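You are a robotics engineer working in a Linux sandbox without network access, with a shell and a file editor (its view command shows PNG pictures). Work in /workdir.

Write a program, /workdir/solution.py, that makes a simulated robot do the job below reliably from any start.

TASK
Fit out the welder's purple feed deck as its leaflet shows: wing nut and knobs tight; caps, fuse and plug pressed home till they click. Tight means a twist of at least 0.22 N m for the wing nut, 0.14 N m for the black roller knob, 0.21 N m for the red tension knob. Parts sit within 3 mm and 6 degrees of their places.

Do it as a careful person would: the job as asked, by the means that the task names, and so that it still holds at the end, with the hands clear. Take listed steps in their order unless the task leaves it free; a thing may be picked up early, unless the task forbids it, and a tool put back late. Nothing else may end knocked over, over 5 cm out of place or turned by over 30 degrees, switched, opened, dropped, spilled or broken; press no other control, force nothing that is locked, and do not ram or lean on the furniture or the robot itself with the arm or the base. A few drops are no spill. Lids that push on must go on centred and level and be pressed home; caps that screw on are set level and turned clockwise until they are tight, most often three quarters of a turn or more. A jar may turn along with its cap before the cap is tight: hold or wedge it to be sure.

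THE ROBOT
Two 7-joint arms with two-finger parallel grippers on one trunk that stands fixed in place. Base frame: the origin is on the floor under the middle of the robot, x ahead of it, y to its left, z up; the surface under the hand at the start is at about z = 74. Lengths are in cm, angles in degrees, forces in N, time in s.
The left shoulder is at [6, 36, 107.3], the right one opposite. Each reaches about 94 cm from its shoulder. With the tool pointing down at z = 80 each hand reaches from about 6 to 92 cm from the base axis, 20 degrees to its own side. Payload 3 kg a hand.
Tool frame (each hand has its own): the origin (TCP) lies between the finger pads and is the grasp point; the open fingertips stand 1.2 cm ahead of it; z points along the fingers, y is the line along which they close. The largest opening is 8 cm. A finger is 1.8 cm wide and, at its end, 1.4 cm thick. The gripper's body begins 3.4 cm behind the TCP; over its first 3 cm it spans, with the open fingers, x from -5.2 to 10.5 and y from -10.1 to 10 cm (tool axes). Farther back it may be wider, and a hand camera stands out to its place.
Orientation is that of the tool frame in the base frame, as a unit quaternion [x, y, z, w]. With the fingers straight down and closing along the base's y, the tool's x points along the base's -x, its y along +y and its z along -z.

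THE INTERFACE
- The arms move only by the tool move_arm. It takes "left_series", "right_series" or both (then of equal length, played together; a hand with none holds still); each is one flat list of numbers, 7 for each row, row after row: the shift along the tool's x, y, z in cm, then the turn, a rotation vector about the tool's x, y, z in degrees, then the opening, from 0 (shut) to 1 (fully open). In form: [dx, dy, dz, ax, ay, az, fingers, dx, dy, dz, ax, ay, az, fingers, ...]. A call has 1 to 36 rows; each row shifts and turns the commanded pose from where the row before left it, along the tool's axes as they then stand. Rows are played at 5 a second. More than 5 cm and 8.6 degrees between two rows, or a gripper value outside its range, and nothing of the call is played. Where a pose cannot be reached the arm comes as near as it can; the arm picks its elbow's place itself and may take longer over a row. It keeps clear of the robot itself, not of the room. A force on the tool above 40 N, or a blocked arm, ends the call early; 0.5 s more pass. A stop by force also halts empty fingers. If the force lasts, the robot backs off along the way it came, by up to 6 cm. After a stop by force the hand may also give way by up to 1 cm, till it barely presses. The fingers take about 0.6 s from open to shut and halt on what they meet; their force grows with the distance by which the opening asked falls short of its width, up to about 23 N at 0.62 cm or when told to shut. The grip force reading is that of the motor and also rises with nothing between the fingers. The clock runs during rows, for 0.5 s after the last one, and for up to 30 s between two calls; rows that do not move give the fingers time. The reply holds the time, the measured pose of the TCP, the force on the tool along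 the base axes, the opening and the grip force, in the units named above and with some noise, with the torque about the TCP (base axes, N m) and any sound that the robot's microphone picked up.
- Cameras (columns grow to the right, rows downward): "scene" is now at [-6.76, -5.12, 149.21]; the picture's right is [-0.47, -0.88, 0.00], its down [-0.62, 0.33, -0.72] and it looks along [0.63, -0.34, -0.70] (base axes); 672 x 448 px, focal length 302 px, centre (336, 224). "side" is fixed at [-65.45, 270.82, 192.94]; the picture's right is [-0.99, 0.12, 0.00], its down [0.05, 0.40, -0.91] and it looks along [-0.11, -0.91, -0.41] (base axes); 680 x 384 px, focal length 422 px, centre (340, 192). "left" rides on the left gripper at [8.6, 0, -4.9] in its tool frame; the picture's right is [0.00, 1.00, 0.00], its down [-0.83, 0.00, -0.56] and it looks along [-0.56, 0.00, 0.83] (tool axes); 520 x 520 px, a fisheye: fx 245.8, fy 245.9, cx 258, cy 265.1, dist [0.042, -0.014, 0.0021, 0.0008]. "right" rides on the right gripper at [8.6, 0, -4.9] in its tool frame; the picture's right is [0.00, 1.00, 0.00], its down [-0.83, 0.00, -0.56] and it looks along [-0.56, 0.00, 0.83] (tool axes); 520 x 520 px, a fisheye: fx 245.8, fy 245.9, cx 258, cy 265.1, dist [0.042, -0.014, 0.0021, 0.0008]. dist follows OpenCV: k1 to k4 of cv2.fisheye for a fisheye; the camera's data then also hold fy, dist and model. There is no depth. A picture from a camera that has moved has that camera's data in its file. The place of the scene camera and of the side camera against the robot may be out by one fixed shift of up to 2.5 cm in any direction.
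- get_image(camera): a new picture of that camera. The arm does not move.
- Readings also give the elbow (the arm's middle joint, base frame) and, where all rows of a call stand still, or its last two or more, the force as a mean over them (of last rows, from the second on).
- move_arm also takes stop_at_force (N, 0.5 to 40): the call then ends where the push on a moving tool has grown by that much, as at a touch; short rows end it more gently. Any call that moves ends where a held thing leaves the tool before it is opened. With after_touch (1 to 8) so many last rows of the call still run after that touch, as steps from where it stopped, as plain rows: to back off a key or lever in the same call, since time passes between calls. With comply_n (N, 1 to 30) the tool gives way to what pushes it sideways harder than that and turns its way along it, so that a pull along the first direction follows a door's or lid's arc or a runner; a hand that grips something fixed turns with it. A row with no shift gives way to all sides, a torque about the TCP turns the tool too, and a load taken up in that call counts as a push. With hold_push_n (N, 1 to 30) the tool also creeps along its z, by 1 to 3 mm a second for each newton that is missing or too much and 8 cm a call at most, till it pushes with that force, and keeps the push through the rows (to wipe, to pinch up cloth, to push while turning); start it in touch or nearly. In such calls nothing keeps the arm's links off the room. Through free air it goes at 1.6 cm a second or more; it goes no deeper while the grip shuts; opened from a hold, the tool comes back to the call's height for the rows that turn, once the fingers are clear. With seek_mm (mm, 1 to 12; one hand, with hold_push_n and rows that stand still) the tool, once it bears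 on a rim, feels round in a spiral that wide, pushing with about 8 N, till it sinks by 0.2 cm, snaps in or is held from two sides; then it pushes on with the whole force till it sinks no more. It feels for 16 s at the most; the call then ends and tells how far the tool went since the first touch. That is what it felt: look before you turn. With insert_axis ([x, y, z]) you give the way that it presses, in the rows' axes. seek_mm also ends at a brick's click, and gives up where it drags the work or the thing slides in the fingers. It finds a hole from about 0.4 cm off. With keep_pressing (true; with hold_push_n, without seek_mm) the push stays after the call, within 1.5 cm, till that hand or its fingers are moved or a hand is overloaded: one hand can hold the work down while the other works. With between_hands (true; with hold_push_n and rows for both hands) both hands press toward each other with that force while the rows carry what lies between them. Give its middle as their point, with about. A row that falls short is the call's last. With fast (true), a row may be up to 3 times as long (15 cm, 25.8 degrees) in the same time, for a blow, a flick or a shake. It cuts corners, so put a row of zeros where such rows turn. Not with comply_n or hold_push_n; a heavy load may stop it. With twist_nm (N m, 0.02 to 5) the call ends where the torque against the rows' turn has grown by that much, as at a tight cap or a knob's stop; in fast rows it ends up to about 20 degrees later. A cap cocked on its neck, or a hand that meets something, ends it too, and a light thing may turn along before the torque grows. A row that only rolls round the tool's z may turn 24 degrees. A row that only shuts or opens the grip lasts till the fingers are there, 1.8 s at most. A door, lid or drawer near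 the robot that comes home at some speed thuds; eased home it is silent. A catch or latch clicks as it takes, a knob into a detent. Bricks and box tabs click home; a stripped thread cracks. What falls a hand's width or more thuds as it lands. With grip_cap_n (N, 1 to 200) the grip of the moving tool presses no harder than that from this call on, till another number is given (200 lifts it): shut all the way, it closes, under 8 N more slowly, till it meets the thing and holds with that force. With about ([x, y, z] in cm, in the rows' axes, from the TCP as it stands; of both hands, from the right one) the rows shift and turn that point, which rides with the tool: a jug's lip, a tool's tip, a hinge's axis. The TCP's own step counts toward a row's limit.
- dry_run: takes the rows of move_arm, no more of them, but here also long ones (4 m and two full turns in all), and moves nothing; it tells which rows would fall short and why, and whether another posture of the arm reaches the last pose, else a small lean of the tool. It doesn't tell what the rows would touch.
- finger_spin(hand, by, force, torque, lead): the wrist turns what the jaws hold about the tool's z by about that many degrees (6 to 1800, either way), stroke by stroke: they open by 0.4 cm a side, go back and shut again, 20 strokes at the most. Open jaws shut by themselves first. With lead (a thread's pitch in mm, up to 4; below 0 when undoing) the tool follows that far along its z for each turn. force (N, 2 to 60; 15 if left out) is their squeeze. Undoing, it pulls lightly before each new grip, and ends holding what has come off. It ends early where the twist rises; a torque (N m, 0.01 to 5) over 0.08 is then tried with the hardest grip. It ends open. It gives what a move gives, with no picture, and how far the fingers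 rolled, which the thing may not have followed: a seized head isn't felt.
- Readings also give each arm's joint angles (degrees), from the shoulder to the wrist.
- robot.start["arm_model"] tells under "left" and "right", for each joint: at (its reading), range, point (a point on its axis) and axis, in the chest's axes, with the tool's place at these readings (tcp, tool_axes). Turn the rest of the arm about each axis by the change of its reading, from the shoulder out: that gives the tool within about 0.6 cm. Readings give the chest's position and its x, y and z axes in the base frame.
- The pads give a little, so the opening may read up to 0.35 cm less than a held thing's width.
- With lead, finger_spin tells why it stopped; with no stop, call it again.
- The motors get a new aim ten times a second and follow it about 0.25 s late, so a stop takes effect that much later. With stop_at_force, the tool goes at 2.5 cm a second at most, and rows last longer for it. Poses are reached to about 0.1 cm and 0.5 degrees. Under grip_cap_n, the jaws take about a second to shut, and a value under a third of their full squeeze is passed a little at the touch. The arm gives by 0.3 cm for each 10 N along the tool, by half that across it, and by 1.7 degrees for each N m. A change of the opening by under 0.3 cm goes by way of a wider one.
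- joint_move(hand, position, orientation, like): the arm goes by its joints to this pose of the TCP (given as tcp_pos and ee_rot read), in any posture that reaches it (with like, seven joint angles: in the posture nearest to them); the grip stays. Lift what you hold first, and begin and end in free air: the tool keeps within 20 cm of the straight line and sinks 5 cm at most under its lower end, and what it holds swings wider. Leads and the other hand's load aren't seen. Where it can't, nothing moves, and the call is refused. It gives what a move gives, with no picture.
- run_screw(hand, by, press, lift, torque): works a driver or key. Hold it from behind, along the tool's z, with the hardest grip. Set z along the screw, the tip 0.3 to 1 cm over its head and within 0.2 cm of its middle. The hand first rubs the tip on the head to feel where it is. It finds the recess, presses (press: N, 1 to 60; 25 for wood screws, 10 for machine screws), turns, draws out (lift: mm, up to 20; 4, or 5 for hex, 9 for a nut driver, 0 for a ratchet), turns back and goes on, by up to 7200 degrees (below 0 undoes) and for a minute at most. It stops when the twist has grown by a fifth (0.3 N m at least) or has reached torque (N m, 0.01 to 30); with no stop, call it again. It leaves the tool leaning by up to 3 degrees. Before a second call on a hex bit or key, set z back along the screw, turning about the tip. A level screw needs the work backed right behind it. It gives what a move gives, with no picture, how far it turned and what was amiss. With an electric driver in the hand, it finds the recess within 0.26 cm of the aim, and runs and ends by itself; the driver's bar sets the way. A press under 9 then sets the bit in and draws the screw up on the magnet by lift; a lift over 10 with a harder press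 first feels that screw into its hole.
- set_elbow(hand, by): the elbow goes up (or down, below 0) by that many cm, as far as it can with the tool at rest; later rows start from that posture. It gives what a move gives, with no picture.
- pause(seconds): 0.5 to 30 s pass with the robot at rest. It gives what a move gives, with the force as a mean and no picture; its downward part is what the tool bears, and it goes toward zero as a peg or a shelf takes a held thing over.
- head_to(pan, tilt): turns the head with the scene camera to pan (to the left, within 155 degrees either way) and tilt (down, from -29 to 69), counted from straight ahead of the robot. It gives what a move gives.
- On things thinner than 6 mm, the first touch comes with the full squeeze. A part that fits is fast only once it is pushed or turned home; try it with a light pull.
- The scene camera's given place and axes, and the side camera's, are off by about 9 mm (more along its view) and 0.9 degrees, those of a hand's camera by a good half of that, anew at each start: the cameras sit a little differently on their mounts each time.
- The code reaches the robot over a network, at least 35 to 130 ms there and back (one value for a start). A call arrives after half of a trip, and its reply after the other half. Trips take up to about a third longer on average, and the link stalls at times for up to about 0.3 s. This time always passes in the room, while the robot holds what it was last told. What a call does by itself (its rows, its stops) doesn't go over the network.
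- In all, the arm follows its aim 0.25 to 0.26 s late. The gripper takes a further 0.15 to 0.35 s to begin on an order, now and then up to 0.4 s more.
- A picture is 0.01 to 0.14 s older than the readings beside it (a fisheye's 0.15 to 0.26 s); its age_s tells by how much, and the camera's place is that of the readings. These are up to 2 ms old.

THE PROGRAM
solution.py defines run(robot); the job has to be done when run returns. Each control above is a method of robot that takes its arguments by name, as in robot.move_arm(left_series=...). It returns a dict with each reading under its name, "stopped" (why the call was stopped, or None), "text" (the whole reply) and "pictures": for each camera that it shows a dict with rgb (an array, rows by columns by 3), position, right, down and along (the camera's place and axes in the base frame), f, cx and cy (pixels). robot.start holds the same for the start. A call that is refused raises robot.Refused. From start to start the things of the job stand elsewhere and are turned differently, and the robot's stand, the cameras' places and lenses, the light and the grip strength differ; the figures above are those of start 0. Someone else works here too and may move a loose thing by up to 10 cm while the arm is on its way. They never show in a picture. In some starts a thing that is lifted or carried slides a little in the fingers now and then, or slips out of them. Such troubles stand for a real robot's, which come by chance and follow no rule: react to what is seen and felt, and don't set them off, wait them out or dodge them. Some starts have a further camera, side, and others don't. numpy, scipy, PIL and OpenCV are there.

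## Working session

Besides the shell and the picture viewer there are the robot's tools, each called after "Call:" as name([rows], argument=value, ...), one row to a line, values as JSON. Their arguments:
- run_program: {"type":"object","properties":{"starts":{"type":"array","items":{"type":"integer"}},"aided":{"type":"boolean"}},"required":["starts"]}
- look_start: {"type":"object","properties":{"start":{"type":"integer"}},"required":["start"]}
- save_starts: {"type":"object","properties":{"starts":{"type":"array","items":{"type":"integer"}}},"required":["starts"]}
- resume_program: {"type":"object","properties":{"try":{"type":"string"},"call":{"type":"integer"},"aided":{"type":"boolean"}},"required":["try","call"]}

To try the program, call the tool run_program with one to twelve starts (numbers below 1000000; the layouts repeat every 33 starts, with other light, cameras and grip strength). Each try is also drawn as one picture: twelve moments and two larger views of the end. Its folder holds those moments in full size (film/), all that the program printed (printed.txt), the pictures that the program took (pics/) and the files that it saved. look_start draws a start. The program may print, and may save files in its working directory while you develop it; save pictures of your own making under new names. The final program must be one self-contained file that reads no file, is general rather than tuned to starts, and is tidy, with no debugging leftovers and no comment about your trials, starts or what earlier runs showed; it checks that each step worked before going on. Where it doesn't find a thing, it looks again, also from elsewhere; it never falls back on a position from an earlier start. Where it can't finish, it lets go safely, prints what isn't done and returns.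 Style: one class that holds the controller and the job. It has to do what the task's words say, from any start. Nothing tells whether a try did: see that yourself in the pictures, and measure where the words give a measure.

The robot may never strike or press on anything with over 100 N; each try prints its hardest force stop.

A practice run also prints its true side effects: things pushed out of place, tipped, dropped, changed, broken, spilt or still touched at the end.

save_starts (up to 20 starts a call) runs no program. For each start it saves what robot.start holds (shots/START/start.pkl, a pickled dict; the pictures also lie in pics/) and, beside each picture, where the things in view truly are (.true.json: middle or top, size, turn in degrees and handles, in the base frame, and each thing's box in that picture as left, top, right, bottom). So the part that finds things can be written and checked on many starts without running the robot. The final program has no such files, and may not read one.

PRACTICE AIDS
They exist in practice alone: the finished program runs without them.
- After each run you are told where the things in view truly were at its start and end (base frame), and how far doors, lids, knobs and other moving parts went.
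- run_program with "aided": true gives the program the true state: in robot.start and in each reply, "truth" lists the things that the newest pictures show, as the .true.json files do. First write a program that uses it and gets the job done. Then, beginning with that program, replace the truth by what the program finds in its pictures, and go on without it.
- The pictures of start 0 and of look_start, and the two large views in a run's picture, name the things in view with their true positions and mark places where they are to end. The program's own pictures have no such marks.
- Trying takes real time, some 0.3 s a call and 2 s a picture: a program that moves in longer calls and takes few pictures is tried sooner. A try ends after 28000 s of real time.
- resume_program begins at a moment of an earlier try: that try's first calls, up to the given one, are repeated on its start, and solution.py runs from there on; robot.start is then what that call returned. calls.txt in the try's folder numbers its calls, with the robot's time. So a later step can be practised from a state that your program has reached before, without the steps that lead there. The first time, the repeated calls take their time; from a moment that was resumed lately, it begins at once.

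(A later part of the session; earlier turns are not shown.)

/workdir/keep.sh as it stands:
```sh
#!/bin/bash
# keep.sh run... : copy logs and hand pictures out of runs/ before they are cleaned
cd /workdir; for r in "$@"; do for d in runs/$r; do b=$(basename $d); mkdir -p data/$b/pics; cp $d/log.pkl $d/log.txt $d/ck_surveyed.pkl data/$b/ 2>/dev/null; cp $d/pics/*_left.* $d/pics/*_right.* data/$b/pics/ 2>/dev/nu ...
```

Call:
run_program(starts=[101,102,103,105,106,107,108,109,110,111])

```text
start 101: the program ran to its end; ended at 1330 s after 853 calls; force stops 0; side effects: none; picture: runs/039_start101/film.png
truly, at the start (base frame, cm): brake washer middle [68.2, 8.5, 75.5], turned -90.0 degrees; blue wire spool middle [74.3, 4.5, 79.5], turned -90.0 degrees; spool washer middle [67.9, 2.3, 75.5], turned -86.0 degrees; spool collar middle [89.2, -13.9, 74.7], turned 138.0 degrees; drive roller middle [88.8, -40.0, 74.6], turned 89.0 degrees; inlet guide middle [76.2, -38.1, 75.6], turned 178.0 degrees; outlet guide middle [72.7, -50.9, 75.6], turned 34.0 degrees; pressure arm middle [62.0, -50.9, 75.3], turned 109.0 degrees; idler bearing middle [84.6, -44.5, 74.4], turned 176.0 degrees; wing nut middle [53.2, -19.0, 75.2], turned -101.0 degrees; black roller knob middle [89.9, -29.0, 74.9], turned -57.0 degrees; yellow bearing cap middle [53.7, -27.2, 74.6], turned -174.0 degrees; green pivot cap middle [69.5, -44.5, 74.6], turned 120.0 degrees; red tension knob middle [78.1, -42.3, 75.3], turned -115.0 degrees; orange fuse middle [83.0, -48.8, 75.3], turned -79.0 degrees; polarity plug middle [61.4, -18.4, 75.8], turned -121.0 degrees
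truly, at the end (base frame, cm): blue wire spool middle [75.2, -12.7, 82.4], turned 4.0 degrees; spool washer middle [75.2, -12.8, 84.8], turned -11.0 degrees; spool collar middle [75.2, -12.8, 85.7], turned -71.0 degrees; drive roller middle [73.5, -28.5, 80.6], turned 91.0 degrees; inlet guide middle [75.0, -24.6, 79.6], turned 90.0 degrees; outlet guide middle [75.0, -32.3, 79.6], turned -90.0 degrees; pressure arm middle [77.0, -28.4, 80.5], turned -90.0 degrees; wing nut middle [75.2, -12.8, 87.6], turned -17.0 degrees; black roller knob middle [73.5, -28.5, 82.1], turned 1.0 degrees; yellow bearing cap middle [76.3, -28.4, 81.8], turned -143.0 degrees; green pivot cap middle [77.5, -23.5, 81.0], turned 90.0 degrees; red tension knob middle [77.5, -33.5, 81.5], turned 22.0 degrees; orange fuse middle [68.3, -24.8, 79.3], turned 90.0 degrees; polarity plug middle [68.3, -31.3, 80.0], turned -90.0 degrees
All parts are fitted.

start 102: the program ran to its end; ended at 1687 s after 1051 calls; force stops 1, the hardest at 40 N; side effects: none; picture: runs/039_start102/film.png
truly, at the start (base frame, cm): brake washer middle [63.2, 8.5, 75.5], turned -90.0 degrees; blue wire spool middle [69.3, 4.5, 79.5], turned -90.0 degrees; spool washer middle [63.0, 2.4, 75.5], turned -89.0 degrees; spool collar middle [81.0, 5.7, 74.7], turned -126.0 degrees; drive roller middle [78.5, -48.6, 74.6], turned 37.0 degrees; inlet guide middle [53.4, -9.9, 75.6], turned 156.0 degrees; outlet guide middle [89.9, -50.0, 75.6], turned -49.0 degrees; pressure arm middle [66.9, -43.1, 75.3], turned -171.0 degrees; idler bearing middle [49.8, -30.5, 74.4], turned 52.0 degrees; wing nut middle [77.8, 0.7, 75.2], turned -6.0 degrees; black roller knob middle [82.3, -23.2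, 74.9], turned -47.0 degrees; yellow bearing cap middle [50.0, -39.4, 74.6], turned 97.0 degrees; green pivot cap middle [81.1, -37.5, 74.6], turned 11.0 degrees; red tension knob middle [78.1, -55.2, 75.3], turned 147.0 degrees; orange fuse middle [57.9, -38.2, 75.3], turned 140.0 degrees; polarity plug middle [49.7, -49.9, 75.8], turned -170.0 degrees
truly, at the end (base frame, cm): blue wire spool middle [70.1, -12.8, 82.4], turned -3.0 degrees; spool washer middle [70.2, -12.8, 84.8], turned -14.0 degrees; spool collar middle [70.2, -12.8, 85.7], turned -126.0 degrees; drive roller middle [68.5, -28.5, 80.6], turned -1.0 degrees; inlet guide middle [69.9, -24.6, 79.6], turned -90.0 degrees; outlet guide middle [69.9, -32.3, 79.6], turned 90.0 degrees; pressure arm middle [71.9, -28.5, 80.5], turned -90.0 degrees; idler bearing middle [71.2, -28.5, 80.6], turned 51.0 degrees; wing nut middle [70.1, -12.8, 87.6], turned 147.0 degrees; black roller knob middle [68.4, -28.5, 82.1], turned 79.0 degrees; yellow bearing cap middle [71.2, -28.5, 81.7], turned 113.0 degrees; green pivot cap middle [72.4, -23.5, 80.9], turned -4.0 degrees; red tension knob middle [72.4, -33.5, 81.5], turned -28.0 degrees; orange fuse middle [63.2, -24.8, 79.3], turned -90.0 degrees; polarity plug middle [63.2, -31.4, 80.0], turned -90.0 degrees; stop pin middle [62.7, 31.0, 76.9], turned -90.0 degrees
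All parts are fitted.

start 103: the program ran to its end; ended at 1330 s after 839 calls; force stops 0; side effects: none; picture: runs/039_start103/film.png
truly, at the start (base frame, cm): brake washer middle [58.2, 3.5, 75.5], turned -90.0 degrees; blue wire spool middle [64.3, -0.5, 79.5], turned -90.0 degrees; spool washer middle [57.6, -3.7, 75.5], turned -92.0 degrees; spool collar middle [74.1, -4.5, 74.7], turned -118.0 degrees; drive roller middle [45.3, -48.6, 74.6], turned 13.0 degrees; inlet guide middle [67.8, -53.9, 75.6], turned -70.0 degrees; outlet guide middle [80.7, -33.4, 75.6], turned -108.0 degrees; pressure arm middle [86.2, -58.5, 75.3], turned -25.0 degrees; idler bearing middle [81.2, -26.8, 74.4], turned -16.0 degrees; wing nut middle [81.1, -9.1, 75.2], turned -99.0 degrees; black roller knob middle [74.3, -48.9, 74.9], turned -17.0 degrees; yellow bearing cap middle [63.5, -49.7, 74.6], turned -82.0 degrees; green pivot cap middle [80.9, -40.5, 74.6], turned 169.0 degrees; red tension knob middle [45.7, -22.6, 75.3], turned 101.0 degrees; orange fuse middle [74.9, -43.4, 75.3], turned 90.0 degrees; polarity plug middle [59.4, -46.0, 75.8], turned 53.0 degrees
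truly, at the end (base frame, cm): blue wire spool middle [65.2, -17.8, 82.4], turned 2.0 degrees; spool washer middle [65.2, -17.8, 84.8], turned -168.0 degrees; spool collar middle [65.2, -17.8, 85.7], turned -104.0 degrees; drive roller middle [63.4, -33.5, 80.6], turned -1.0 degrees; inlet guide middle [65.0, -29.6, 79.6], turned 90.0 degrees; outlet guide middle [64.9, -37.4, 79.6], turned 90.0 degrees; pressure arm middle [66.9, -33.5, 80.5], turned -90.0 degrees; wing nut middle [65.2, -17.8, 87.6], turned 160.0 degrees; black roller knob middle [63.5, -33.5, 82.1], turned 90.0 degrees; green pivot cap middle [67.5, -28.5, 80.9], turned 154.0 degrees; red tension knob middle [67.5, -38.5, 81.5], turned -134.0 degrees; orange fuse middle [58.3, -29.8, 79.3], turned -90.0 degrees; polarity plug middle [58.3, -36.4, 80.0], turned 90.0 degrees; stop pin middle [57.7, 26.0, 76.9], turned -90.0 degrees; stop pin middle [57.7, 20.8, 76.9], turned -90.0 degrees; stop pin middle [62.9, 26.0, 76.9], turned -90.0 degrees
All parts are fitted.

start 105: the program ran to its end; ended at 1389 s after 940 calls; force stops 0; side effects: none; picture: runs/039_start105/film.png
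truly, at the start (base frame, cm): brake washer middle [53.2, 8.5, 75.5], turned -90.0 degrees; blue wire spool middle [59.3, 4.5, 79.5], turned -90.0 degrees; spool washer middle [52.9, 0.7, 75.5], turned -94.0 degrees; spool collar middle [80.3, 4.7, 74.7], turned 55.0 degrees; drive roller middle [73.9, -29.8, 74.6], turned 13.0 degrees; inlet guide middle [72.2, -50.1, 75.6], turned 57.0 degrees; outlet guide middle [81.9, -48.8, 75.6], turned -97.0 degrees; pressure arm middle [41.3, -30.6, 75.3], turned -73.0 degrees; idler bearing middle [69.1, -40.5, 74.4], turned 73.0 degrees; wing nut middle [67.8, 12.6, 75.2], turned -137.0 degrees; black roller knob middle [32.5, -35.3, 74.9], turned 85.0 degrees; yellow bearing cap middle [80.1, -40.7, 74.6], turned -110.0 degrees; green pivot cap middle [44.6, -47.4, 74.6], turned 12.0 degrees; red tension knob middle [62.1, -45.7, 75.3], turned -90.0 degrees; orange fuse middle [48.6, -23.7, 75.3], turned 100.0 degrees; polarity plug middle [58.4, -41.8, 75.8], turned -175.0 degrees
truly, at the end (base frame, cm): blue wire spool middle [60.2, -12.8, 82.4], turned -1.0 degrees; spool washer middle [60.2, -12.8, 84.8], turned -140.0 degrees; spool collar middle [60.2, -12.7, 85.7], turned 70.0 degrees; drive roller middle [58.5, -28.5, 80.6], turned 0.0 degrees; inlet guide middle [60.0, -24.6, 79.6], turned -90.0 degrees; outlet guide middle [60.0, -32.4, 79.6], turned -90.0 degrees; pressure arm middle [62.0, -28.5, 80.5], turned -90.0 degrees; wing nut middle [60.2, -12.8, 87.6], turned -15.0 degrees; black roller knob middle [58.5, -28.5, 82.1], turned 100.0 degrees; green pivot cap middle [62.5, -23.5, 80.9], turned -3.0 degrees; red tension knob middle [62.5, -33.5, 81.5], turned 20.0 degrees; orange fuse middle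 [53.3, -24.8, 79.3], turned 90.0 degrees; polarity plug middle [53.3, -31.3, 80.0], turned -90.0 degrees; stop pin middle [52.7, 31.0, 76.9], turned -90.0 degrees; stop pin middle [52.7, 25.8, 76.9], turned -90.0 degrees; stop pin middle [57.9, 31.0, 76.9], turned -90.0 degrees
Trying again: the wing nut is not where it was.
All parts are fitted.

start 106: the program ran to its end; ended at 1523 s after 949 calls; force stops 0; side effects: none; picture: runs/039_start106/film.png
truly, at the start (base frame, cm): brake washer middle [52.8, 8.1, 75.5], turned -89.0 degrees; blue wire spool middle [59.3, 4.5, 79.5], turned -90.0 degrees; spool washer middle [53.3, 2.2, 75.5], turned -90.0 degrees; spool collar middle [75.2, -28.4, 74.7], turned 46.0 degrees; drive roller middle [42.5, -17.5, 74.6], turned 156.0 degrees; inlet guide middle [75.6, -45.6, 75.6], turned -86.0 degrees; outlet guide middle [83.0, -56.7, 75.6], turned -113.0 degrees; pressure arm middle [38.9, -26.7, 75.3], turned 3.0 degrees; idler bearing middle [73.5, -35.9, 74.4], turned -45.0 degrees; wing nut middle [78.5, 4.5, 75.2], turned 54.0 degrees; black roller knob middle [41.0, -43.2, 74.9], turned -140.0 degrees; yellow bearing cap middle [65.0, -58.1, 74.6], turned 12.0 degrees; green pivot cap middle [47.0, -53.4, 74.6], turned -77.0 degrees; red tension knob middle [54.1, -44.9, 75.3], turned -102.0 degrees; orange fuse middle [46.4, -38.3, 75.3], turned 123.0 degrees; polarity plug middle [78.3, -51.1, 75.8], turned -177.0 degrees
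truly, at the end (base frame, cm): blue wire spool middle [60.2, -12.8, 82.4], turned 4.0 degrees; spool washer middle [60.1, -12.8, 84.8], turned -15.0 degrees; spool collar middle [60.2, -12.8, 85.7], turned 61.0 degrees; drive roller middle [58.4, -28.5, 80.6], turned 180.0 degrees; inlet guide middle [59.9, -24.6, 79.6], turned 90.0 degrees; outlet guide middle [59.9, -32.4, 79.6], turned 90.0 degrees; pressure arm middle [61.9, -28.5, 80.5], turned -90.0 degrees; wing nut middle [60.2, -12.8, 87.6], turned -19.0 degrees; black roller knob middle [58.4, -28.5, 82.1], turned -26.0 degrees; yellow bearing cap middle [61.3, -28.5, 81.7], turned 117.0 degrees; green pivot cap middle [62.4, -23.5, 80.9], turned -17.0 degrees; red tension knob middle [62.4, -33.5, 81.5], turned 10.0 degrees; orange fuse middle [53.2, -24.8, 79.3], turned -90.0 degrees; polarity plug middle [53.2, -31.4, 80.0], turned -90.0 degrees; stop pin middle [52.7, 31.0, 76.9], turned -90.0 degrees; stop pin middle [52.7, 25.8, 76.9], turned -90.0 degrees
Trying again: the fingers did not close on the idler bearing.
All parts are fitted.

start 107: the program ran to its end; ended at 1347 s after 855 calls; force stops 0; side effects: none; picture: runs/039_start107/film.png
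truly, at the start (base frame, cm): brake washer middle [58.2, -1.5, 75.5], turned -90.0 degrees; blue wire spool middle [64.3, -5.5, 79.5], turned -90.0 degrees; spool washer middle [58.2, -9.0, 75.5], turned -90.0 degrees; spool collar middle [80.2, -26.5, 74.7], turned 58.0 degrees; drive roller middle [49.4, -47.0, 74.6], turned -44.0 degrees; inlet guide middle [81.9, -63.9, 75.6], turned -9.0 degrees; outlet guide middle [42.0, -52.5, 75.6], turned -35.0 degrees; pressure arm middle [69.2, -61.4, 75.3], turned 104.0 degrees; idler bearing middle [81.7, -47.6, 74.4], turned 121.0 degrees; wing nut middle [77.7, -34.0, 75.2], turned 120.0 degrees; black roller knob middle [80.9, -42.6, 74.9], turned 89.0 degrees; yellow bearing cap middle [63.6, -60.3, 74.6], turned -71.0 degrees; green pivot cap middle [60.3, -50.4, 74.6], turned 112.0 degrees; red tension knob middle [56.1, -57.0, 75.3], turned -60.0 degrees; orange fuse middle [76.9, -65.7, 75.3], turned -22.0 degrees; polarity plug middle [71.5, -48.2, 75.8], turned -162.0 degrees
truly, at the end (base frame, cm): blue wire spool middle [65.1, -22.8, 82.4], turned -1.0 degrees; spool washer middle [65.1, -22.8, 84.8], turned -15.0 degrees; spool collar middle [65.1, -22.7, 85.7], turned 58.0 degrees; drive roller middle [63.4, -38.5, 80.6], turned -1.0 degrees; inlet guide middle [64.9, -34.6, 79.6], turned 90.0 degrees; outlet guide middle [64.9, -42.4, 79.6], turned 90.0 degrees; pressure arm middle [66.9, -38.5, 80.5], turned -90.0 degrees; wing nut middle [65.1, -22.8, 87.6], turned -20.0 degrees; black roller knob middle [63.4, -38.5, 82.1], turned -166.0 degrees; yellow bearing cap middle [66.2, -38.5, 81.7], turned -11.0 degrees; green pivot cap middle [67.4, -33.5, 80.9], turned 38.0 degrees; red tension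 knob middle [67.4, -43.5, 81.5], turned 96.0 degrees; orange fuse middle [58.2, -34.8, 79.3], turned 90.0 degrees; polarity plug middle [58.2, -41.4, 80.0], turned -90.0 degrees; stop pin middle [57.7, 21.0, 76.9], turned -90.0 degrees
All parts are fitted.

start 108: the program ran to its end; ended at 1236 s after 800 calls; force stops 0; side effects: none; picture: runs/039_start108/film.png
truly, at the start (base frame, cm): brake washer middle [53.2, 8.5, 75.5], turned -90.0 degrees; blue wire spool middle [59.3, 4.5, 79.5], turned -90.0 degrees; spool washer middle [53.2, 1.7, 75.5], turned -88.0 degrees; spool collar middle [46.8, -15.7, 74.7], turned -38.0 degrees; drive roller middle [39.9, -29.0, 74.6], turned 162.0 degrees; inlet guide middle [71.8, -10.2, 75.6], turned 73.0 degrees; outlet guide middle [86.9, -41.4, 75.6], turned -69.0 degrees; pressure arm middle [70.3, -48.5, 75.3], turned -101.0 degrees; idler bearing middle [41.9, -16.0, 74.4], turned -177.0 degrees; wing nut middle [73.3, 3.3, 75.2], turned -118.0 degrees; black roller knob middle [68.8, -38.9, 74.9], turned 69.0 degrees; green pivot cap middle [94.3, -40.7, 74.6], turned 109.0 degrees; red tension knob middle [72.6, -16.5, 75.3], turned -36.0 degrees; orange fuse middle [44.7, -31.3, 75.3], turned -70.0 degrees; polarity plug middle [76.2, -28.0, 75.8], turned -81.0 degrees; stop pin middle [52.7, 20.6, 76.9], turned -90.0 degrees
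truly, at the end (base frame, cm): blue wire spool middle [60.2, -12.8, 82.4], turned 5.0 degrees; spool washer middle [60.2, -12.8, 84.8], turned -13.0 degrees; spool collar middle [60.2, -12.7, 85.7], turned -24.0 degrees; drive roller middle [58.4, -28.5, 80.6], turned 180.0 degrees; inlet guide middle [59.9, -24.6, 79.6], turned -90.0 degrees; outlet guide middle [59.9, -32.4, 79.6], turned -90.0 degrees; pressure arm middle [61.9, -28.5, 80.5], turned -90.0 degrees; wing nut middle [60.2, -12.8, 87.6], turned -17.0 degrees; black roller knob middle [58.4, -28.5, 82.1], turned -165.0 degrees; green pivot cap middle [62.5, -23.5, 80.9], turned -71.0 degrees; red tension knob middle [62.4, -33.5, 81.5], turned 58.0 degrees; orange fuse middle [53.3, -24.8, 79.3], turned 92.0 degrees; polarity plug middle [53.2, -31.3, 80.0], turned -90.0 degrees; stop pin middle [52.7, 31.0, 76.9], turned -90.0 degrees; stop pin middle [52.7, 25.8, 76.9], turned -90.0 degrees; stop pin middle [57.9, 31.0, 76.9], turned -90.0 degrees
All parts are fitted.

start 109: the program ran to its end; ended at 1276 s after 787 calls; force stops 0; side effects: none; picture: runs/039_start109/film.png
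truly, at the start (base frame, cm): brake washer middle [63.2, 8.6, 75.5], turned -92.0 degrees; blue wire spool middle [69.3, 4.5, 79.5], turned -90.0 degrees; spool washer middle [62.7, 0.6, 75.5], turned -90.0 degrees; spool collar middle [54.5, -11.2, 74.7], turned 35.0 degrees; drive roller middle [55.2, -32.9, 74.6], turned 26.0 degrees; inlet guide middle [71.1, -53.8, 75.6], turned -121.0 degrees; outlet guide middle [67.1, -48.2, 75.6], turned 137.0 degrees; pressure arm middle [81.8, -33.7, 75.3], turned -87.0 degrees; idler bearing middle [72.2, -39.8, 74.4], turned 142.0 degrees; wing nut middle [48.0, -8.6, 75.2], turned 110.0 degrees; black roller knob middle [44.5, -41.1, 74.9], turned -59.0 degrees; yellow bearing cap middle [65.5, -53.9, 74.6], turned 8.0 degrees; red tension knob middle [85.7, -44.5, 75.3], turned 154.0 degrees; orange fuse middle [81.6, -53.2, 75.3], turned -26.0 degrees; polarity plug middle [93.7, -45.3, 75.8], turned 116.0 degrees; feed deck middle [69.7, -21.0, 80.6], turned -90.0 degrees
truly, at the end (base frame, cm): blue wire spool middle [70.2, -12.8, 82.4], turned 7.0 degrees; spool washer middle [70.2, -12.8, 84.8], turned -135.0 degrees; spool collar middle [70.1, -12.8, 85.7], turned 50.0 degrees; drive roller middle [68.4, -28.5, 80.6], turned 0.0 degrees; inlet guide middle [70.0, -24.6, 79.6], turned 90.0 degrees; outlet guide middle [70.0, -32.4, 79.6], turned -90.0 degrees; pressure arm middle [71.9, -28.5, 80.5], turned -90.0 degrees; idler bearing middle [71.3, -28.5, 80.6], turned -173.0 degrees; wing nut middle [70.2, -12.8, 87.6], turned -23.0 degrees; black roller knob middle [68.5, -28.5, 82.1], turned 50.0 degrees; yellow bearing cap middle [71.3, -28.4, 81.8], turned 38.0 degrees; green pivot cap middle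 [72.5, -23.5, 80.9], turned 168.0 degrees; red tension knob middle [72.5, -33.5, 81.5], turned -100.0 degrees; orange fuse middle [63.3, -24.8, 79.3], turned 90.0 degrees; polarity plug middle [63.3, -31.4, 80.0], turned 90.0 degrees; stop pin middle [62.7, 31.0, 76.9], turned -90.0 degrees
All parts are fitted.

start 110: the program ran to its end; ended at 1890 s after 1145 calls; force stops 0; side effects: none; picture: runs/039_start110/film.png
truly, at the start (base frame, cm): brake washer middle [53.2, 8.5, 75.5], turned -90.0 degrees; blue wire spool middle [59.3, 4.5, 79.5], turned -90.0 degrees; spool washer middle [53.5, 1.7, 75.5], turned -93.0 degrees; spool collar middle [73.1, -21.7, 74.7], turned 58.0 degrees; drive roller middle [36.8, -51.5, 74.6], turned 178.0 degrees; inlet guide middle [36.5, -33.3, 75.6], turned -166.0 degrees; outlet guide middle [72.6, -50.6, 75.6], turned 163.0 degrees; pressure arm middle [75.1, -35.3, 75.3], turned -86.0 degrees; idler bearing middle [84.0, -45.3, 74.4], turned 152.0 degrees; wing nut middle [69.5, 9.6, 75.2], turned 110.0 degrees; black roller knob middle [58.3, -49.4, 74.9], turned 51.0 degrees; yellow bearing cap middle [46.1, -44.9, 74.6], turned -171.0 degrees; green pivot cap middle [67.5, -46.3, 74.6], turned -128.0 degrees; red tension knob middle [81.7, -35.4, 75.3], turned 117.0 degrees; orange fuse middle [46.5, -40.5, 75.3], turned -40.0 degrees; polarity plug middle [40.8, -28.6, 75.8], turned -179.0 degrees
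truly, at the end (base frame, cm): blue wire spool middle [60.2, -12.7, 82.4], turned 0.0 degrees; spool washer middle [60.2, -12.8, 84.8], turned -19.0 degrees; spool collar middle [60.2, -12.7, 85.7], turned 72.0 degrees; drive roller middle [58.5, -28.5, 80.6], turned 90.0 degrees; inlet guide middle [60.0, -24.6, 79.6], turned -90.0 degrees; outlet guide middle [60.0, -32.4, 79.6], turned 90.0 degrees; pressure arm middle [62.0, -28.5, 80.5], turned -90.0 degrees; wing nut middle [60.2, -12.8, 87.6], turned 160.0 degrees; black roller knob middle [58.5, -28.5, 82.1], turned 127.0 degrees; green pivot cap middle [62.5, -23.5, 80.9], turned -138.0 degrees; red tension knob middle [62.5, -33.5, 81.5], turned -42.0 degrees; orange fuse middle [53.3, -24.8, 79.3], turned 90.0 degrees; polarity plug middle [53.3, -31.4, 80.0], turned -90.0 degrees; stop pin middle [52.7, 31.0, 76.9], turned -90.0 degrees; stop pin middle [52.7, 25.8, 76.9], turned -90.0 degrees; stop pin middle [57.9, 31.0, 76.9], turned -90.0 degrees
Trying again: the wing nut slipped out of the fingers.
Trying again: the wing nut slipped out of the fingers.
Trying again: the right hand finds no way to the drive roller.
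Trying again: the outlet guide slipped out of the fingers.
All parts are fitted.

start 111: the program ran to its end; ended at 1436 s after 944 calls; force stops 0; side effects: none; picture: runs/039_start111/film.png
truly, at the start (base frame, cm): brake washer middle [58.2, 13.5, 75.5], turned -90.0 degrees; blue wire spool middle [64.3, 9.5, 79.5], turned -90.0 degrees; spool washer middle [58.7, 6.5, 75.5], turned -90.0 degrees; spool collar middle [51.9, 4.7, 74.7], turned -49.0 degrees; drive roller middle [57.3, -34.3, 74.6], turned -11.0 degrees; inlet guide middle [57.7, -50.3, 75.6], turned -6.0 degrees; outlet guide middle [82.5, -39.9, 75.6], turned -96.0 degrees; pressure arm middle [48.6, -19.5, 75.3], turned -78.0 degrees; idler bearing middle [82.3, -13.2, 74.4], turned -144.0 degrees; wing nut middle [80.8, 8.0, 75.2], turned 48.0 degrees; black roller knob middle [76.3, -40.3, 74.9], turned -167.0 degrees; yellow bearing cap middle [68.9, -38.1, 74.6], turned 9.0 degrees; green pivot cap middle [70.9, -50.1, 74.6], turned -100.0 degrees; red tension knob middle [75.3, -47.6, 75.3], turned -71.0 degrees; orange fuse middle [76.4, -30.5, 75.3], turned 76.0 degrees; polarity plug middle [63.9, -35.1, 75.8], turned 67.0 degrees
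truly, at the end (base frame, cm): blue wire spool middle [65.2, -7.7, 82.4], turned 3.0 degrees; spool washer middle [65.1, -7.7, 84.8], turned -75.0 degrees; spool collar middle [65.2, -7.8, 85.7], turned -33.0 degrees; drive roller middle [63.4, -23.4, 80.6], turned -90.0 degrees; inlet guide middle [65.0, -19.6, 79.6], turned 90.0 degrees; outlet guide middle [65.0, -27.3, 79.6], turned -90.0 degrees; pressure arm middle [67.0, -23.4, 80.5], turned -90.0 degrees; wing nut middle [65.1, -7.8, 87.6], turned 144.0 degrees; black roller knob middle [63.5, -23.5, 82.1], turned -57.0 degrees; green pivot cap middle [67.5, -18.5, 80.9], turned 17.0 degrees; red tension knob middle [67.5, -28.5, 81.5], turned 114.0 degrees; orange fuse middle [58.3, -19.8, 79.3], turned -90.0 degrees; polarity plug middle [58.3, -26.4, 80.0], turned 90.0 degrees; stop pin middle [57.7, 36.0, 76.9], turned -90.0 degrees; stop pin middle [57.7, 30.8, 76.9], turned -90.0 degrees; stop pin middle [57.7, 25.6, 76.9], turned -90.0 degrees
Trying again: the inlet guide slipped out of the fingers.
All parts are fitted.
```

```bash
cd /workdir; ls runs/039_start101; cmp solution.py v/final_a.py && echo same; for s in 101 102 110; do echo == $s; cat runs/039_start$s/printed.txt | head -20; done; tail -5 runs/039_start101/calls.txt | cut -c1-300
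```

```text
calls.txt
film
film.png
pics
printed.txt
solution.py
same
== 101
All parts are fitted.
== 102
All parts are fitted.
== 110
Trying again: the wing nut slipped out of the fingers.
Trying again: the wing nut slipped out of the fingers.
Trying again: the right hand finds no way to the drive roller.
Trying again: the outlet guide slipped out of the fingers.
All parts are fitted.
848 1324.1 s move_arm
849 1325.7 s move_arm
850 1326.4 s move_arm
851 1326.5 s get_image
852 1329.8 s move_arm
```

View /workdir/runs/039_start110/film.png

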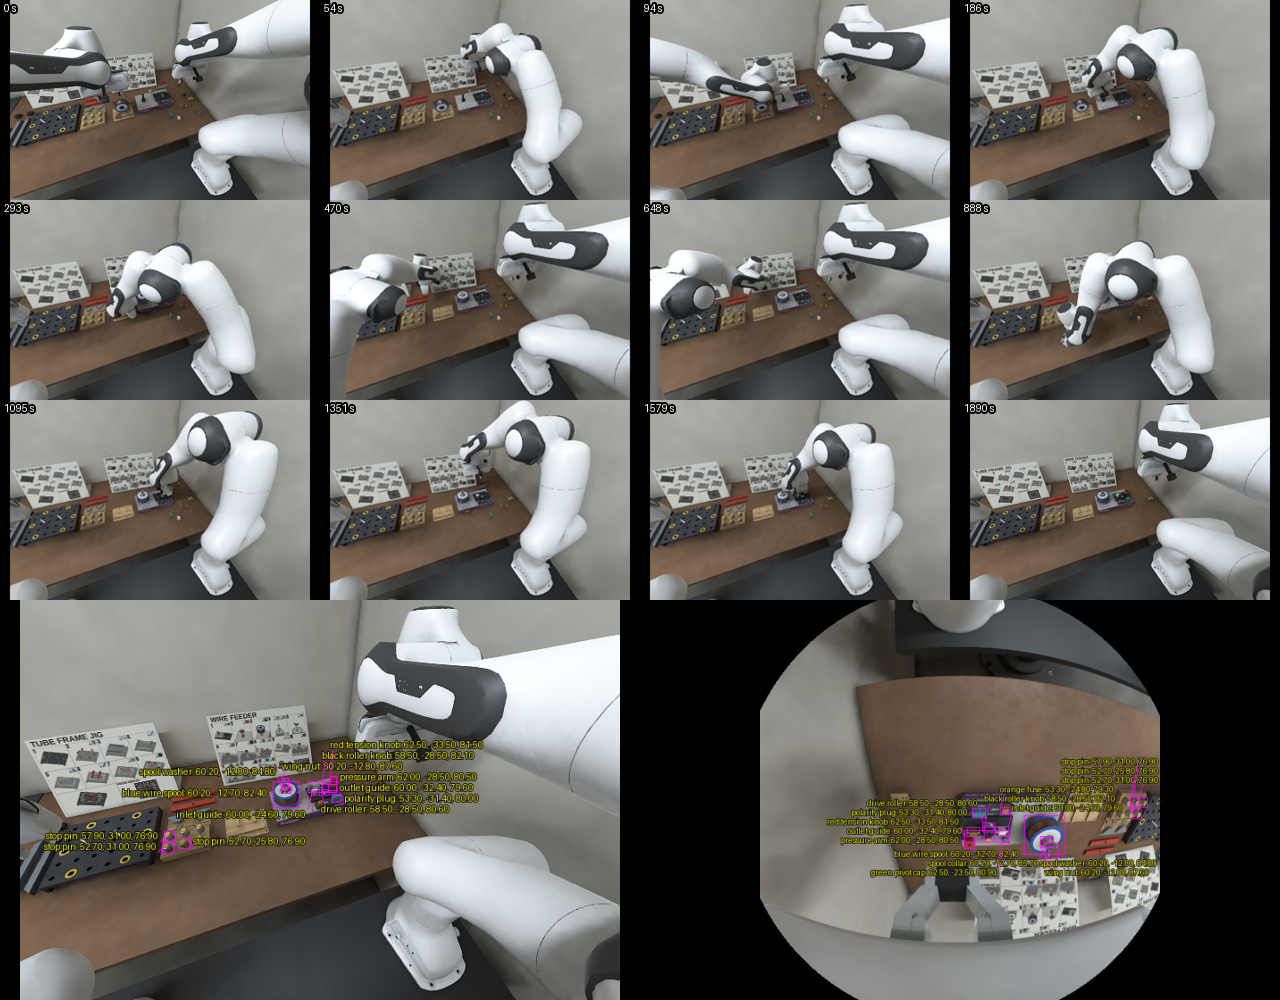

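```bash
cd /workdir; ./keep.sh '039*' >/dev/null 2>&1; cat src/70_mounting.py
```

```text
    # ---- Putting a part on the deck ----

    def track_deck(self, hand, view):
        """Follows the deck, which stands loose, if the picture has it a little off. Returns whether it shows the deck."""
        deck = self.on_deck()
        covers = self.covers(deck[:3, 3], but=("deck",), reach=18)
        covers.append((PARTS[self.held[hand]["name"]]["solids"], view["tool"] @ self.held[hand]["seen"]))
        pose, share = fit_edges(DECK, deck, [view], [0.3, 0.3, 0, 0, 0, 1], (8, 5, 3, 2, 1.5), covers)
        self.note("deck seen off", (pose - deck)[:2, 3], yaw_of(pose) - yaw_of(deck), share)  #dev
        if share > 0.5 and gap(pose, deck)[0] + 0.15 * gap(pose, deck)[1] > 0.1:
            self.move_deck(pose)
        return share > 0.35

    def move_deck(self, pose):
        moved = pose @ inverse(self.on_deck())
        for name in ("deck", *self.mounted):
            self.add_thing(name, self.things[name]["solids"], moved @ self.things[name]["pose"])

    def approach(self, hand):
        """Takes the held part over its place and has a look at both. Returns the way in which it is to be seated."""
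        held = self.held[hand]
        name, spec = held["name"], PARTS[held["name"]]
        for again in (False, True):
            for seating in (seating for need in (0.06, -0.06) for seating in itertools.islice(self.seatings(hand, held, need), 8)):
                tool = seating["tool"]
                stroke = [tool @ turn(z=angle) for angle in range(0, STROKE + 1, 15) if spec["fixing"] == "screw"]
                if self.go(hand, shift(z=spec["travel"] + 1.5 + 1.5 * (name == "spool")) @ tool,
                           [shift(z=seating["short"]) @ tool, *stroke]):
                    break
            else:
                raise Trouble(f"the {hand} hand finds no way to the place of the {name}")
            self.note("seating", seating["short"], split_turn(seating["tool"])[1])  #dev
            view = self.look(hand)
            self.check_hold(hand, view)
            if self.track_deck(hand, view) or again:
                return seating
            view = self.look_at(hand, self.on_deck(0, 0, 13.5)[:3, 3], 24, steep=70)
            deck = view and spot_deck(view)
            if deck is not None and gap(deck, self.on_deck())[0] > 0.4:
                self.move_deck(deck)

    def insert(self, hand):
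        """Brings the held part onto its post or into its socket. Returns the pose that it has when it is home."""
        held = self.held[hand]
        name, spec = held["name"], PARTS[held["name"]]
        seating, screwed = self.approach(hand), spec["fixing"] == "screw"
        seeks = seating["short"] <= 1 and not screwed
        if seeks and spec["period"]:
            tries = [(0, 0, steps * min(4.5, 9 / spec["radius"])) for steps in (1, -1, 2, -2)]
        else:
            tries = [(x, y, 0) for x, y in (circle(0.35)[::6] if seeks else (*circle(0.13)[::4], *circle(0.26)[1::2]))]

        def tool_at(height, x=0.0, y=0.0, yaw=0.0):
            return shift(x, y, height) @ self.on_deck() @ seating["place"] @ turn(z=yaw) @ inverse(held["seat"])

        def height():
            return self.pose(hand)[2, 3] - tool_at(0)[2, 3]

        def goes_on():
            bottom = seating["short"] - 0.1 if seating["short"] else -0.5
            touched = self.feel(hand, (bottom - height()) * UP, force=4 if screwed else 7)
            self.tell(hand, "down", touched, "height", height(), "of", spec["travel"])  #dev
            if not touched or height() < spec["travel"] + (0.3 if screwed else -0.25):
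                return True
            if not seeks:
                return False
            self.play(hand, [], rest=5, hold_push_n=2, seek_mm=2.5, insert_axis=(-self.aim[hand][2, :3]).tolist())
            self.tell(hand, "SEEK", "height", height())  #dev
            return height() < spec["travel"] - 0.25

        entry = spec["travel"] + 0.35
        for number, offset in enumerate([(), (), *tries]):
            if number in (1, 8):
                self.move_by(hand, 1.2 * UP)
                view, entry = self.look(hand), spec["travel"] + 0.35
                self.check_hold(hand, view)
                self.track_deck(hand, view)
            self.slide(hand, tool_at(max(entry, height()), *offset), step=0.5)
            if height() < entry + 0.2 or not self.move_by(hand, (entry - height()) * UP, step=0.25, stop_at_force=7):
                self.settle(hand, tool_at(entry, *offset), within=0.03)
                self.tell(hand, "over", offset, (inverse(self.on_deck() @ seating["place"]) @ self.held_pose(hand))[:3, 3])  #dev
                if goes_on():
                    if seeks and height() < seating["short"] - 0.2:
                        self.move_by(hand, (seating["short"] - height()) * UP)
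                    return self.on_deck() @ seating["place"]
            entry = max(entry, height() + 0.3)
            self.move_by(hand, (entry - height()) * UP)
        raise Trouble(f"the {name} does not go onto its place")

    def roll(self, hand, angle, step=15.0, rest=0, **options):
        """Turns the hand about its fingers, clockwise seen from above."""
        count = int(abs(angle) / step - 1e-3) + 1
        return self.play(hand, [self.aim[hand] @ turn(z=angle * (row + 1) / count) for row in range(count)], rest, **options)

    def catch_thread(self, hand):
        """Gives the held nut or knob its first half turn, and tries with a light pull whether the thread has it."""
        start = self.pose(hand)
        for x, y in ((0, 0), *circle(0.1)[::6], (0, 0)):
            self.roll(hand, STROKE, step=12, hold_push_n=4)
            self.tell(hand, "first stroke")  #dev
            low = self.pose(hand)[2, 3]
            self.move_by(hand, 0.55 * UP, step=0.15, rest=2)
            self.tell(hand, "pull")  #dev
            if self.pose(hand)[2, 3] < low + 0.17:
                self.move_by(hand, -0.4 * UP)
                return
            self.roll(hand, -STROKE, step=20)
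            self.settle(hand, shift(x, y, 0.35) @ start, within=0.03)
            self.feel(hand, -0.9 * UP, force=4)
        self.move_by(hand, UP)
        raise Trouble(f"the thread does not take the {self.held[hand]['name']}")

    def screw(self, hand, target):
        """Runs the held nut or knob down its thread by half turns, tightens it and lets go."""
        held = self.held[hand]
        name, spec = held["name"], PARTS[held["name"]]
        yaw, opening = split_turn(self.pose(hand))[1], max(held["width"] + 0.7, spec["clear"])
        seated = tool_pose((*target[:2, 3], (target @ inverse(held["seat"]))[2, 3]), yaw)

        def turned():
            return wrap(yaw - split_turn(self.aim[hand])[1] - STROKE / 2) + STROKE / 2

        self.catch_thread(hand)
        self.held[hand] = None
        self.add_thing(name, spec["solids"], target)
        twist, firm, tight = 0.0, [], False
        for stroke in range(1, 20):
            self.set_fingers(hand, opening)
            self.aim[hand] = self.pose(hand)
            self.roll(hand, -turned(), step=23)
            self.settle(hand, shift(z=max(0.0, spec["travel"] - stroke * spec["pitch"] * STROKE / 360)) @ seated, within=0.07)
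            self.set_fingers(hand, 0.0)
            if self.width(hand) < 0.5 * held["width"]:
                self.lose(name)
                raise Trouble(f"the {name} has come off its thread")
            for _ in range(STROKE // 4):
                if tight or turned() > STROKE - 2:
                    break
                if twist > 0.07 or self.roll(hand, STROKE - turned(), twist_nm=0.12):
                    self.roll(hand, 4, rest=2)
                    twist = self.state[hand + "_ft_torque"][2]
                    self.tell(hand, "  twist", turned())  #dev
                    self.spy(hand, name)  #dev
                    if firm or twist > 1.25 * spec["torque"]:
                        firm.append(twist)
                    tight = twist > 1.7 * spec["torque"] or len(firm) > 12 and sorted(firm)[-3] > 1.25 * spec["torque"]
            self.tell(hand, "stroke", stroke)  #dev
            if tight:
                break
        self.set_fingers(hand, opening)
        self.move_by(hand, HOVER * UP, step=0.7)
        if not tight:
            raise Failure(f"the {name} does not get tight")

    def press(self, hand, name):
        """Presses a part that sits on its place home with the shut fingertips."""
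        spec = PARTS[name]
        top = carry(self.things[name]["pose"], [0, 0, spec["height"] + FINGERTIP])
        above = spec["travel"] + 0.3
        tools = [tool_pose(top, split_turn(self.aim[hand])[1] + yaw) for yaw in (0, 90, -90, 45, -45, 135, -135, 180)]
        self.set_fingers(hand, 0.0)
        if not any(self.hand_slack(tool, 0, (name,)) > 0.15 and self.go(hand, shift(z=above + 1) @ tool, [tool]) for tool in tools):
            raise Trouble(f"the {hand} hand finds no way to press the {name}")
        self.settle(hand, shift(*top + above * UP - self.aim[hand][:3, 3]) @ self.aim[hand], within=0.1)
        for force in (20, 30):
            self.feel(hand, (top[2] - self.pose(hand)[2, 3] - 0.04 * force - 0.3) * UP, force)
            proud = self.pose(hand)[2, 3] - top[2]
            self.tell(hand, "press", proud, self.heard)  #dev
            if self.heard and proud < 0.25:
                break
        self.move_by(hand, HOVER * UP)
        if abs(proud) > (0.25 if self.heard else 0.1):
            self.lose(name)
            raise Trouble(f"the {name} does not click home")

    def inspect(self, hand, name):
        """Checks by sight that a part sits on its seat, from more sides if one picture leaves a doubt."""
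        spec, seat, views = PARTS[name], self.things[name]["pose"], [self.look(hand)]
        height, merit = self.height_on_post(name, seat, views)
        if height > 0.25 or merit < 0.45:
            self.note("DOUBT", name, height, merit)  #dev
            views += self.look_round(carry(seat, [0, 0, spec["height"]]), 13 + spec["radius"], 2)
            height, merit = self.height_on_post(name, seat, views)
        self.note("DONE", name, height, merit, self.true_miss(name, seat))  #dev
        if spec["fixing"] != "loose":
            if height > 0.35 and merit > LIKELY:
                raise Failure(f"the {name} is fast but sits too high")
        elif merit < 0.35:
            self.lose(name)
            raise Trouble(f"the {name} is not on its seat")
        elif height > 0.25:
            self.add_thing(name, spec["solids"], shift(z=height) @ seat)
            raise Trouble(f"the {name} has not gone down onto its seat")
```

```bash
cd /workdir; cat src/30_shapes.py; ls v | head -80; df -h /workdir | tail -1
```

```text
# ---- The things of the job. Each frame has its origin under the thing's middle, z up. ----

TABLE = 74.0
DECK_TOP = 4.0
TABLE_FRONT = -36.5
SPINDLE, PIVOT, STUD, SHAFT = (0.5, 8.2), (2.8, -2.5), (2.8, -12.5), (-1.2, -7.5)
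INLET, OUTLET, FUSE, PLUG = (0.3, -3.6), (0.3, -11.4), (-6.4, -3.8), (-6.4, -10.4)

DECK = [
    solid(rectangle(16.4, 28.4), 0, DECK_TOP, drawn="top", spacing=0.6),
    solid(rectangle(16.8, 28.8), 0, DECK_TOP - 0.3, drawn=""),
    solid(rectangle(8.2, 13.2, 0.5, -7.4), DECK_TOP, 5.2, spacing=0.35,
          holes=[rectangle(1.36, 2.06, *INLET), rectangle(1.36, 2.06, *OUTLET)]),
    solid(rectangle(3.0, 11.4, -6.4, -7.5), DECK_TOP, 5.4, spacing=0.35,
          holes=[rectangle(1.26, 1.66, *FUSE), circle(0.21, -6.4, -9.45), circle(0.21, -6.4, -11.35)]),
    solid(circle(1.5, *SPINDLE), DECK_TOP, 5.8, spacing=0.3),
    solid(circle(0.73, *SPINDLE), 5.8, 12.15, drawn="sides", spacing=0.3),
    solid(circle(0.4, *SPINDLE), 12.15, 13.15, drawn="top sides"),
    solid(circle(0.5, *PIVOT), 5.2, 7.0, drawn="top sides"),
    solid(circle(0.4, *STUD), 5.2, 6.9, drawn="top sides"),
    solid(circle(0.9, *SHAFT), 5.2, 5.95, drawn="top sides"),
    solid(rectangle(1.0, 1.0, *SHAFT), 5.95, 7.05, drawn="top sides"),
    solid(circle(0.28, *SHAFT), 7.05, 7.8, drawn="top sides"),
    *(solid(circle(0.27, x, y), DECK_TOP - 0.1, DECK_TOP + 0.02, drawn="top")
      for x in (-7.4, 7.4) for y in (-13.4, 0.0, 13.4))]

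CRADLE = [
    solid(rectangle(12.4, 15.5), 0, 0.6, drawn="top", spacing=0.4),
    solid(rectangle(1.8, 13.5, -3.4, 0.0), 0.6, 1.3, spacing=0.4),
    *(solid(rectangle(6.0, 0.8, 2.9, y), 0.6, 1.4, drawn="") for y in (-3.7, 2.9)),
    *(solid(circle(0.3, x, y), 0.55, 0.65, drawn="top") for x in (-5.4, 5.4) for y in (-6.95, 6.95))]


def ring(radius, height, bore, low=0.0, **options):
    return solid(circle(radius), low, height, [circle(bore)], **options)


def mouth(radius):
    """The rim of a bore in a part's underside."""
    return solid(circle(radius), 0.0, 0.01, drawn="foot")


def grip(width, z, yaw=0.0, x=0.0, y=0.0, roll=0.0, length=0.0):
    """A place to pinch a part. The fingers close along the y of its frame; length is that of flat faces."""
    return {"width": width, "length": length, "frame": shift(x, y, z) @ turn(z=yaw) @ turn(x=roll)}


def shape(solids, hue, period):
    """A thing to look for. Its first solid has the hue; it looks the same after a turn by period (0: round)."""
    corners = np.vstack([piece["corners"] for piece in solids])
    return {"solids": solids, "hue": np.array(hue, np.float32), "period": period, "corners": corners,
            "height": corners[:, 2].max(), "middle": (corners.min(0) + corners.max(0)) / 2,
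            "radius": np.hypot(*corners[:, :2].T).max()}


def part(solids, hue, period, grips, place, seat, entry, fixing="loose", yaw=0.0, torque=0.0, pitch=0.125, clear=0.0,
         two_sided=False):
    """Going onto the deck at place, a part's foot meets the post or socket at the height entry and ends at the height
    seat. One that is screwed on needs the torque, and the fingers pass round it with the opening clear."""
    return dict(shape(solids, hue, period), grips=grips, seat=shift(*place, seat) @ turn(z=yaw), travel=entry - seat,
                fixing=fixing, torque=torque, pitch=pitch, clear=clear, two_sided=two_sided)


def resting_poses(spec):
    """The poses in which a part can lie on a level surface, its middle over the origin; the upright one first."""
    weights = [cv2.contourArea(np.float32(piece["outline"])) * (piece["high"] - piece["low"]) for piece in spec["solids"]]
    centre = np.average([piece["middle"] for piece in spec["solids"]], 0, weights)
    faces, poses = ConvexHull(spec["corners"]).equations, {}
    for *normal, offset in sorted(faces, key=lambda face: (round(face[2], 2), -face[0])):
        depth = -np.dot(normal, centre) - offset
        steady = normal[2] < -0.99 or depth < -3.1 * (faces @ [*centre, 1]).max()
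        if steady and (faces @ [*(centre + depth * np.array(normal)), 1]).max() < 1e-3:
            slope, bearing = np.degrees([np.arccos(-normal[2]), np.arctan2(normal[1], normal[0])])
            bearing *= 1 < slope < 179 and spec["period"] > 0
            pose = turn(y=slope) @ turn(z=-bearing)
            key = (round((min(slope, 180 - slope) if spec["two_sided"] else slope) / 10),
                   round(abs(wrap(bearing, spec["period"] or 1)) / 45))
            poses.setdefault(key, shift(*-carry(pose, spec["middle"])[:2], -carry(pose, spec["corners"])[:, 2].min()) @ pose)
    return list(poses.values())


def off_upright(spec, pose):
    """By how many degrees a part is from standing as it has to be taken; the spool on its rim."""
    if spec is PARTS["spool"]:
        return abs(tilt_of(pose) - 90)
    return min(tilt_of(pose), 180 - tilt_of(pose)) if spec["two_sided"] else tilt_of(pose)


WING = [[0.75, 0.2], [1.46, 0.48], [2.28, 1.58], [2.1, 2.36], [1.41, 2.34], [0.75, 1.16]]
GUIDE = [solid(rectangle(2.0, 1.3), 0, 3.3), solid(circle(0.3), -1.68, 1.68, frame=shift(z=2.68) @ turn(y=90))]
GUIDE_GRIPS = [grip(1.3, 2.7, length=2.4), grip(2.0, 1.3, 90), grip(3.36, 2.68, 90)]
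PIN = (1.6, -7.5)

GREY = (0.01, -0.01)

# In the order of the leaflet.
PARTS = {
    "brake washer": part([ring(1.98, 0.4, 0.8)], (0.63, 0.08), 0, [grip(4.0, 0.4)], SPINDLE, 5.8, 12.15, two_sided=True),
    "spool": part([solid(circle(4.1), 1.8, 2.6, drawn=""), solid(circle(4.2), 0.28, 4.12, drawn="sides"),
                   ring(4.95, 0.28, 0.85, spacing=0.3), ring(4.95, 4.4, 0.85, low=4.12, spacing=0.3),
                   *(ring(radius, 4.41, 0.85, low=-0.01, drawn="top foot", spacing=0.3) for radius in (4.0, 2.0))],
                  (0.45, 0.42), 0, [grip(4.4, 2.2, x=3.2, roll=90)], SPINDLE, 6.2, 12.15),
    "spool washer": part([ring(1.78, 0.38, 0.8)], GREY, 0, [grip(3.6, 0.4)], SPINDLE, 10.6, 12.15, two_sided=True),
    "collar": part([ring(1.2, 1.36, 0.8)], GREY, 0, [grip(2.4, 1.05)], SPINDLE, 11.0, 12.15, two_sided=True),
    "wing nut": part([ring(0.83, 1.14, 0.44, low=0.27, drawn="top sides"), solid(circle(1.08), 0, 0.27, drawn="top"),
                      *(solid(WING, -0.24, 0.24, frame=turn(z=angle) @ turn(x=90)) for angle in (0, 180))],
                     GREY, 180, [grip(1.66, 1.27), grip(4.5, 1.7, 90)], SPINDLE, 12.4, 13.15, "screw", torque=0.22, clear=5.6),
    "drive roller": part([solid(circle(1.5), 0, 1.18, [rectangle(1.07, 1.07)])], GREY, 90,
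                         [grip(3.0, 0.85, yaw) for yaw in range(0, 90, 15)], SHAFT, 6.0, 7.05, two_sided=True),
    "black knob": part([ring(1.27, 1.8, 0.32, low=0.55), solid(circle(0.7), 0, 0.55), mouth(0.32)], GREY, 0,
                       [grip(2.6, 1.15)], SHAFT, 7.2, 7.8, "screw", torque=0.14, pitch=0.1),
    "inlet guide": part(GUIDE, (0.03, 0.03), 180, GUIDE_GRIPS, INLET, 4.0, 5.2, yaw=90),
    "outlet guide": part(GUIDE, (0.28, 0.7), 180, GUIDE_GRIPS, OUTLET, 4.0, 5.2, yaw=90),
    "pressure arm": part([solid(rectangle(12.2, 2.0), 0, 1.0, [circle(0.54, -5.0), circle(0.44, 5.0)], spacing=0.25),
                          solid(rectangle(2.38, 1.12, 0, -1.54), 0, 1.0),
                          solid(circle(0.4, 0, -1.2), 1.0, 2.65, drawn="top sides")], GREY, 360,
                         [grip(0.8, 1.85, 90, y=-1.2), grip(3.1, 0.8, y=-0.55, length=2.0),
                          *(grip(2.0, 0.8, x=x, length=2.0) for x in (-3.0, 3.0)),
                          *(grip(0.8, 1.85, yaw, y=-1.2) for yaw in range(-75, 76, 15))], (2.8, -7.5), 5.2, 7.0, yaw=-90),
    "idler bearing": part([ring(1.2, 0.79, 0.43), ring(0.99, 0.8, 0.64, low=0.78, drawn="top")], GREY, 0,
                          [grip(2.4, 0.8)], PIN, 6.2, 7.9, two_sided=True),
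    "green cap": part([solid(circle(0.85), 0, 1.28), mouth(0.53)], (-0.5, 0.47), 0,
                      [grip(1.7, 0.95)], PIVOT, 6.25, 7.0, "click"),
    "yellow cap": part([solid(circle(0.7), 0, 1.28), mouth(0.43)], (0.21, 1.05), 0,
                       [grip(1.4, 0.95)], PIN, 7.05, 7.9, "click"),
    "red knob": part([ring(1.37, 2.6, 0.43, low=0.5), solid(circle(0.8), 0, 0.5), mouth(0.43)], (0.97, 0.11), 0,
                     [grip(2.8, 2.0)], STUD, 6.2, 6.9, "screw", torque=0.21),
    "fuse": part([solid(rectangle(1.6, 1.2), 0, 1.6, drawn=""), solid(rectangle(1.6, 1.2), 0, 2.7),
                  solid(rectangle(1.2, 0.8), 2.7, 2.71, drawn="top")], (0.62, 0.92), 180,
                 [grip(1.2, 2.2, length=1.6), grip(1.6, 2.2, 90, length=1.2)], FUSE, 4.0, 5.4, "click", yaw=90),
    "plug": part([solid(rectangle(3.16, 1.33), 1.3, 3.54),
                  *(solid(circle(0.17, x), 0, 1.3, drawn="foot sides") for x in (-0.95, 0.95))], (-0.67, 0.0), 180,
                 [grip(1.4, 2.6, length=3.2), grip(3.2, 2.6, 90)], PLUG, 4.25, 5.55, "click", yaw=90)}

LEAFLET = [solid(rectangle(32.2, 42.2, 16.1), -0.4, 0, frame=shift(z=0.5) @ turn(y=-57), drawn="top", spacing=1.0),
           solid([[0, 0], [20, 0], [17.5, 27]], -21.1, 21.1, frame=turn(x=90), drawn="")]
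WALL = [solid(rectangle(20, 300, 10), -TABLE, 150, drawn="")]
HOLDER = shape([solid(rectangle(2.8, 4.8), 0, 1.5, [circle(0.26, 0, y) for y in (-0.95, 0.95)])], (0.19, 0.29), 180)
__pycache__
a.png
b.png
c.png
final.py
final_a.py
l0.png
l1.png
l2.png
t58_0.pkl
t58_1.pkl
/dev/vda        252G  8.1G   74G  10% /
```

```bash
cd /workdir; python3 -c "
from PIL import Image
for n in ('l0','l1','l2'):
    print(n, Image.open(f'v/{n}.png').size)
"; ls -la v/l*.png; ls pics | head; ls data | head -100 | tr '\n' ' '
```

```text
l0 (2110, 506)
l1 (2110, 506)
l2 (2110, 506)
-rw-r--r-- 1 agent agent  983251 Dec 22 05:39 v/l0.png
-rw-r--r-- 1 agent agent 1014396 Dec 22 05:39 v/l1.png
-rw-r--r-- 1 agent agent 1021179 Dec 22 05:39 v/l2.png
027_start14 027_start15 027_start16 027_start17 027_start19 027_start5 029_start20 029_start21 029_start22 029_start23 029_start24 029_start25 031_start0 031_start1 031_start26 031_start27 031_start28 031_start30 031_start31 031_start32 032_start10 032_start11 032_start12 032_start2 032_start3 032_start4 032_start6 032_start7 032_start8 032_start9 033_start13 033_start18 033_start29 033_start3 034_start0 034_start1 034_start13 034_start14 034_start15 034_start18 034_start26 034_start29 034_start31 034_start5 039_start101 039_start102 039_start103 039_start105 039_start106 039_start107 039_start108 039_start109 039_start110 039_start111 cases hues.pkl 
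```

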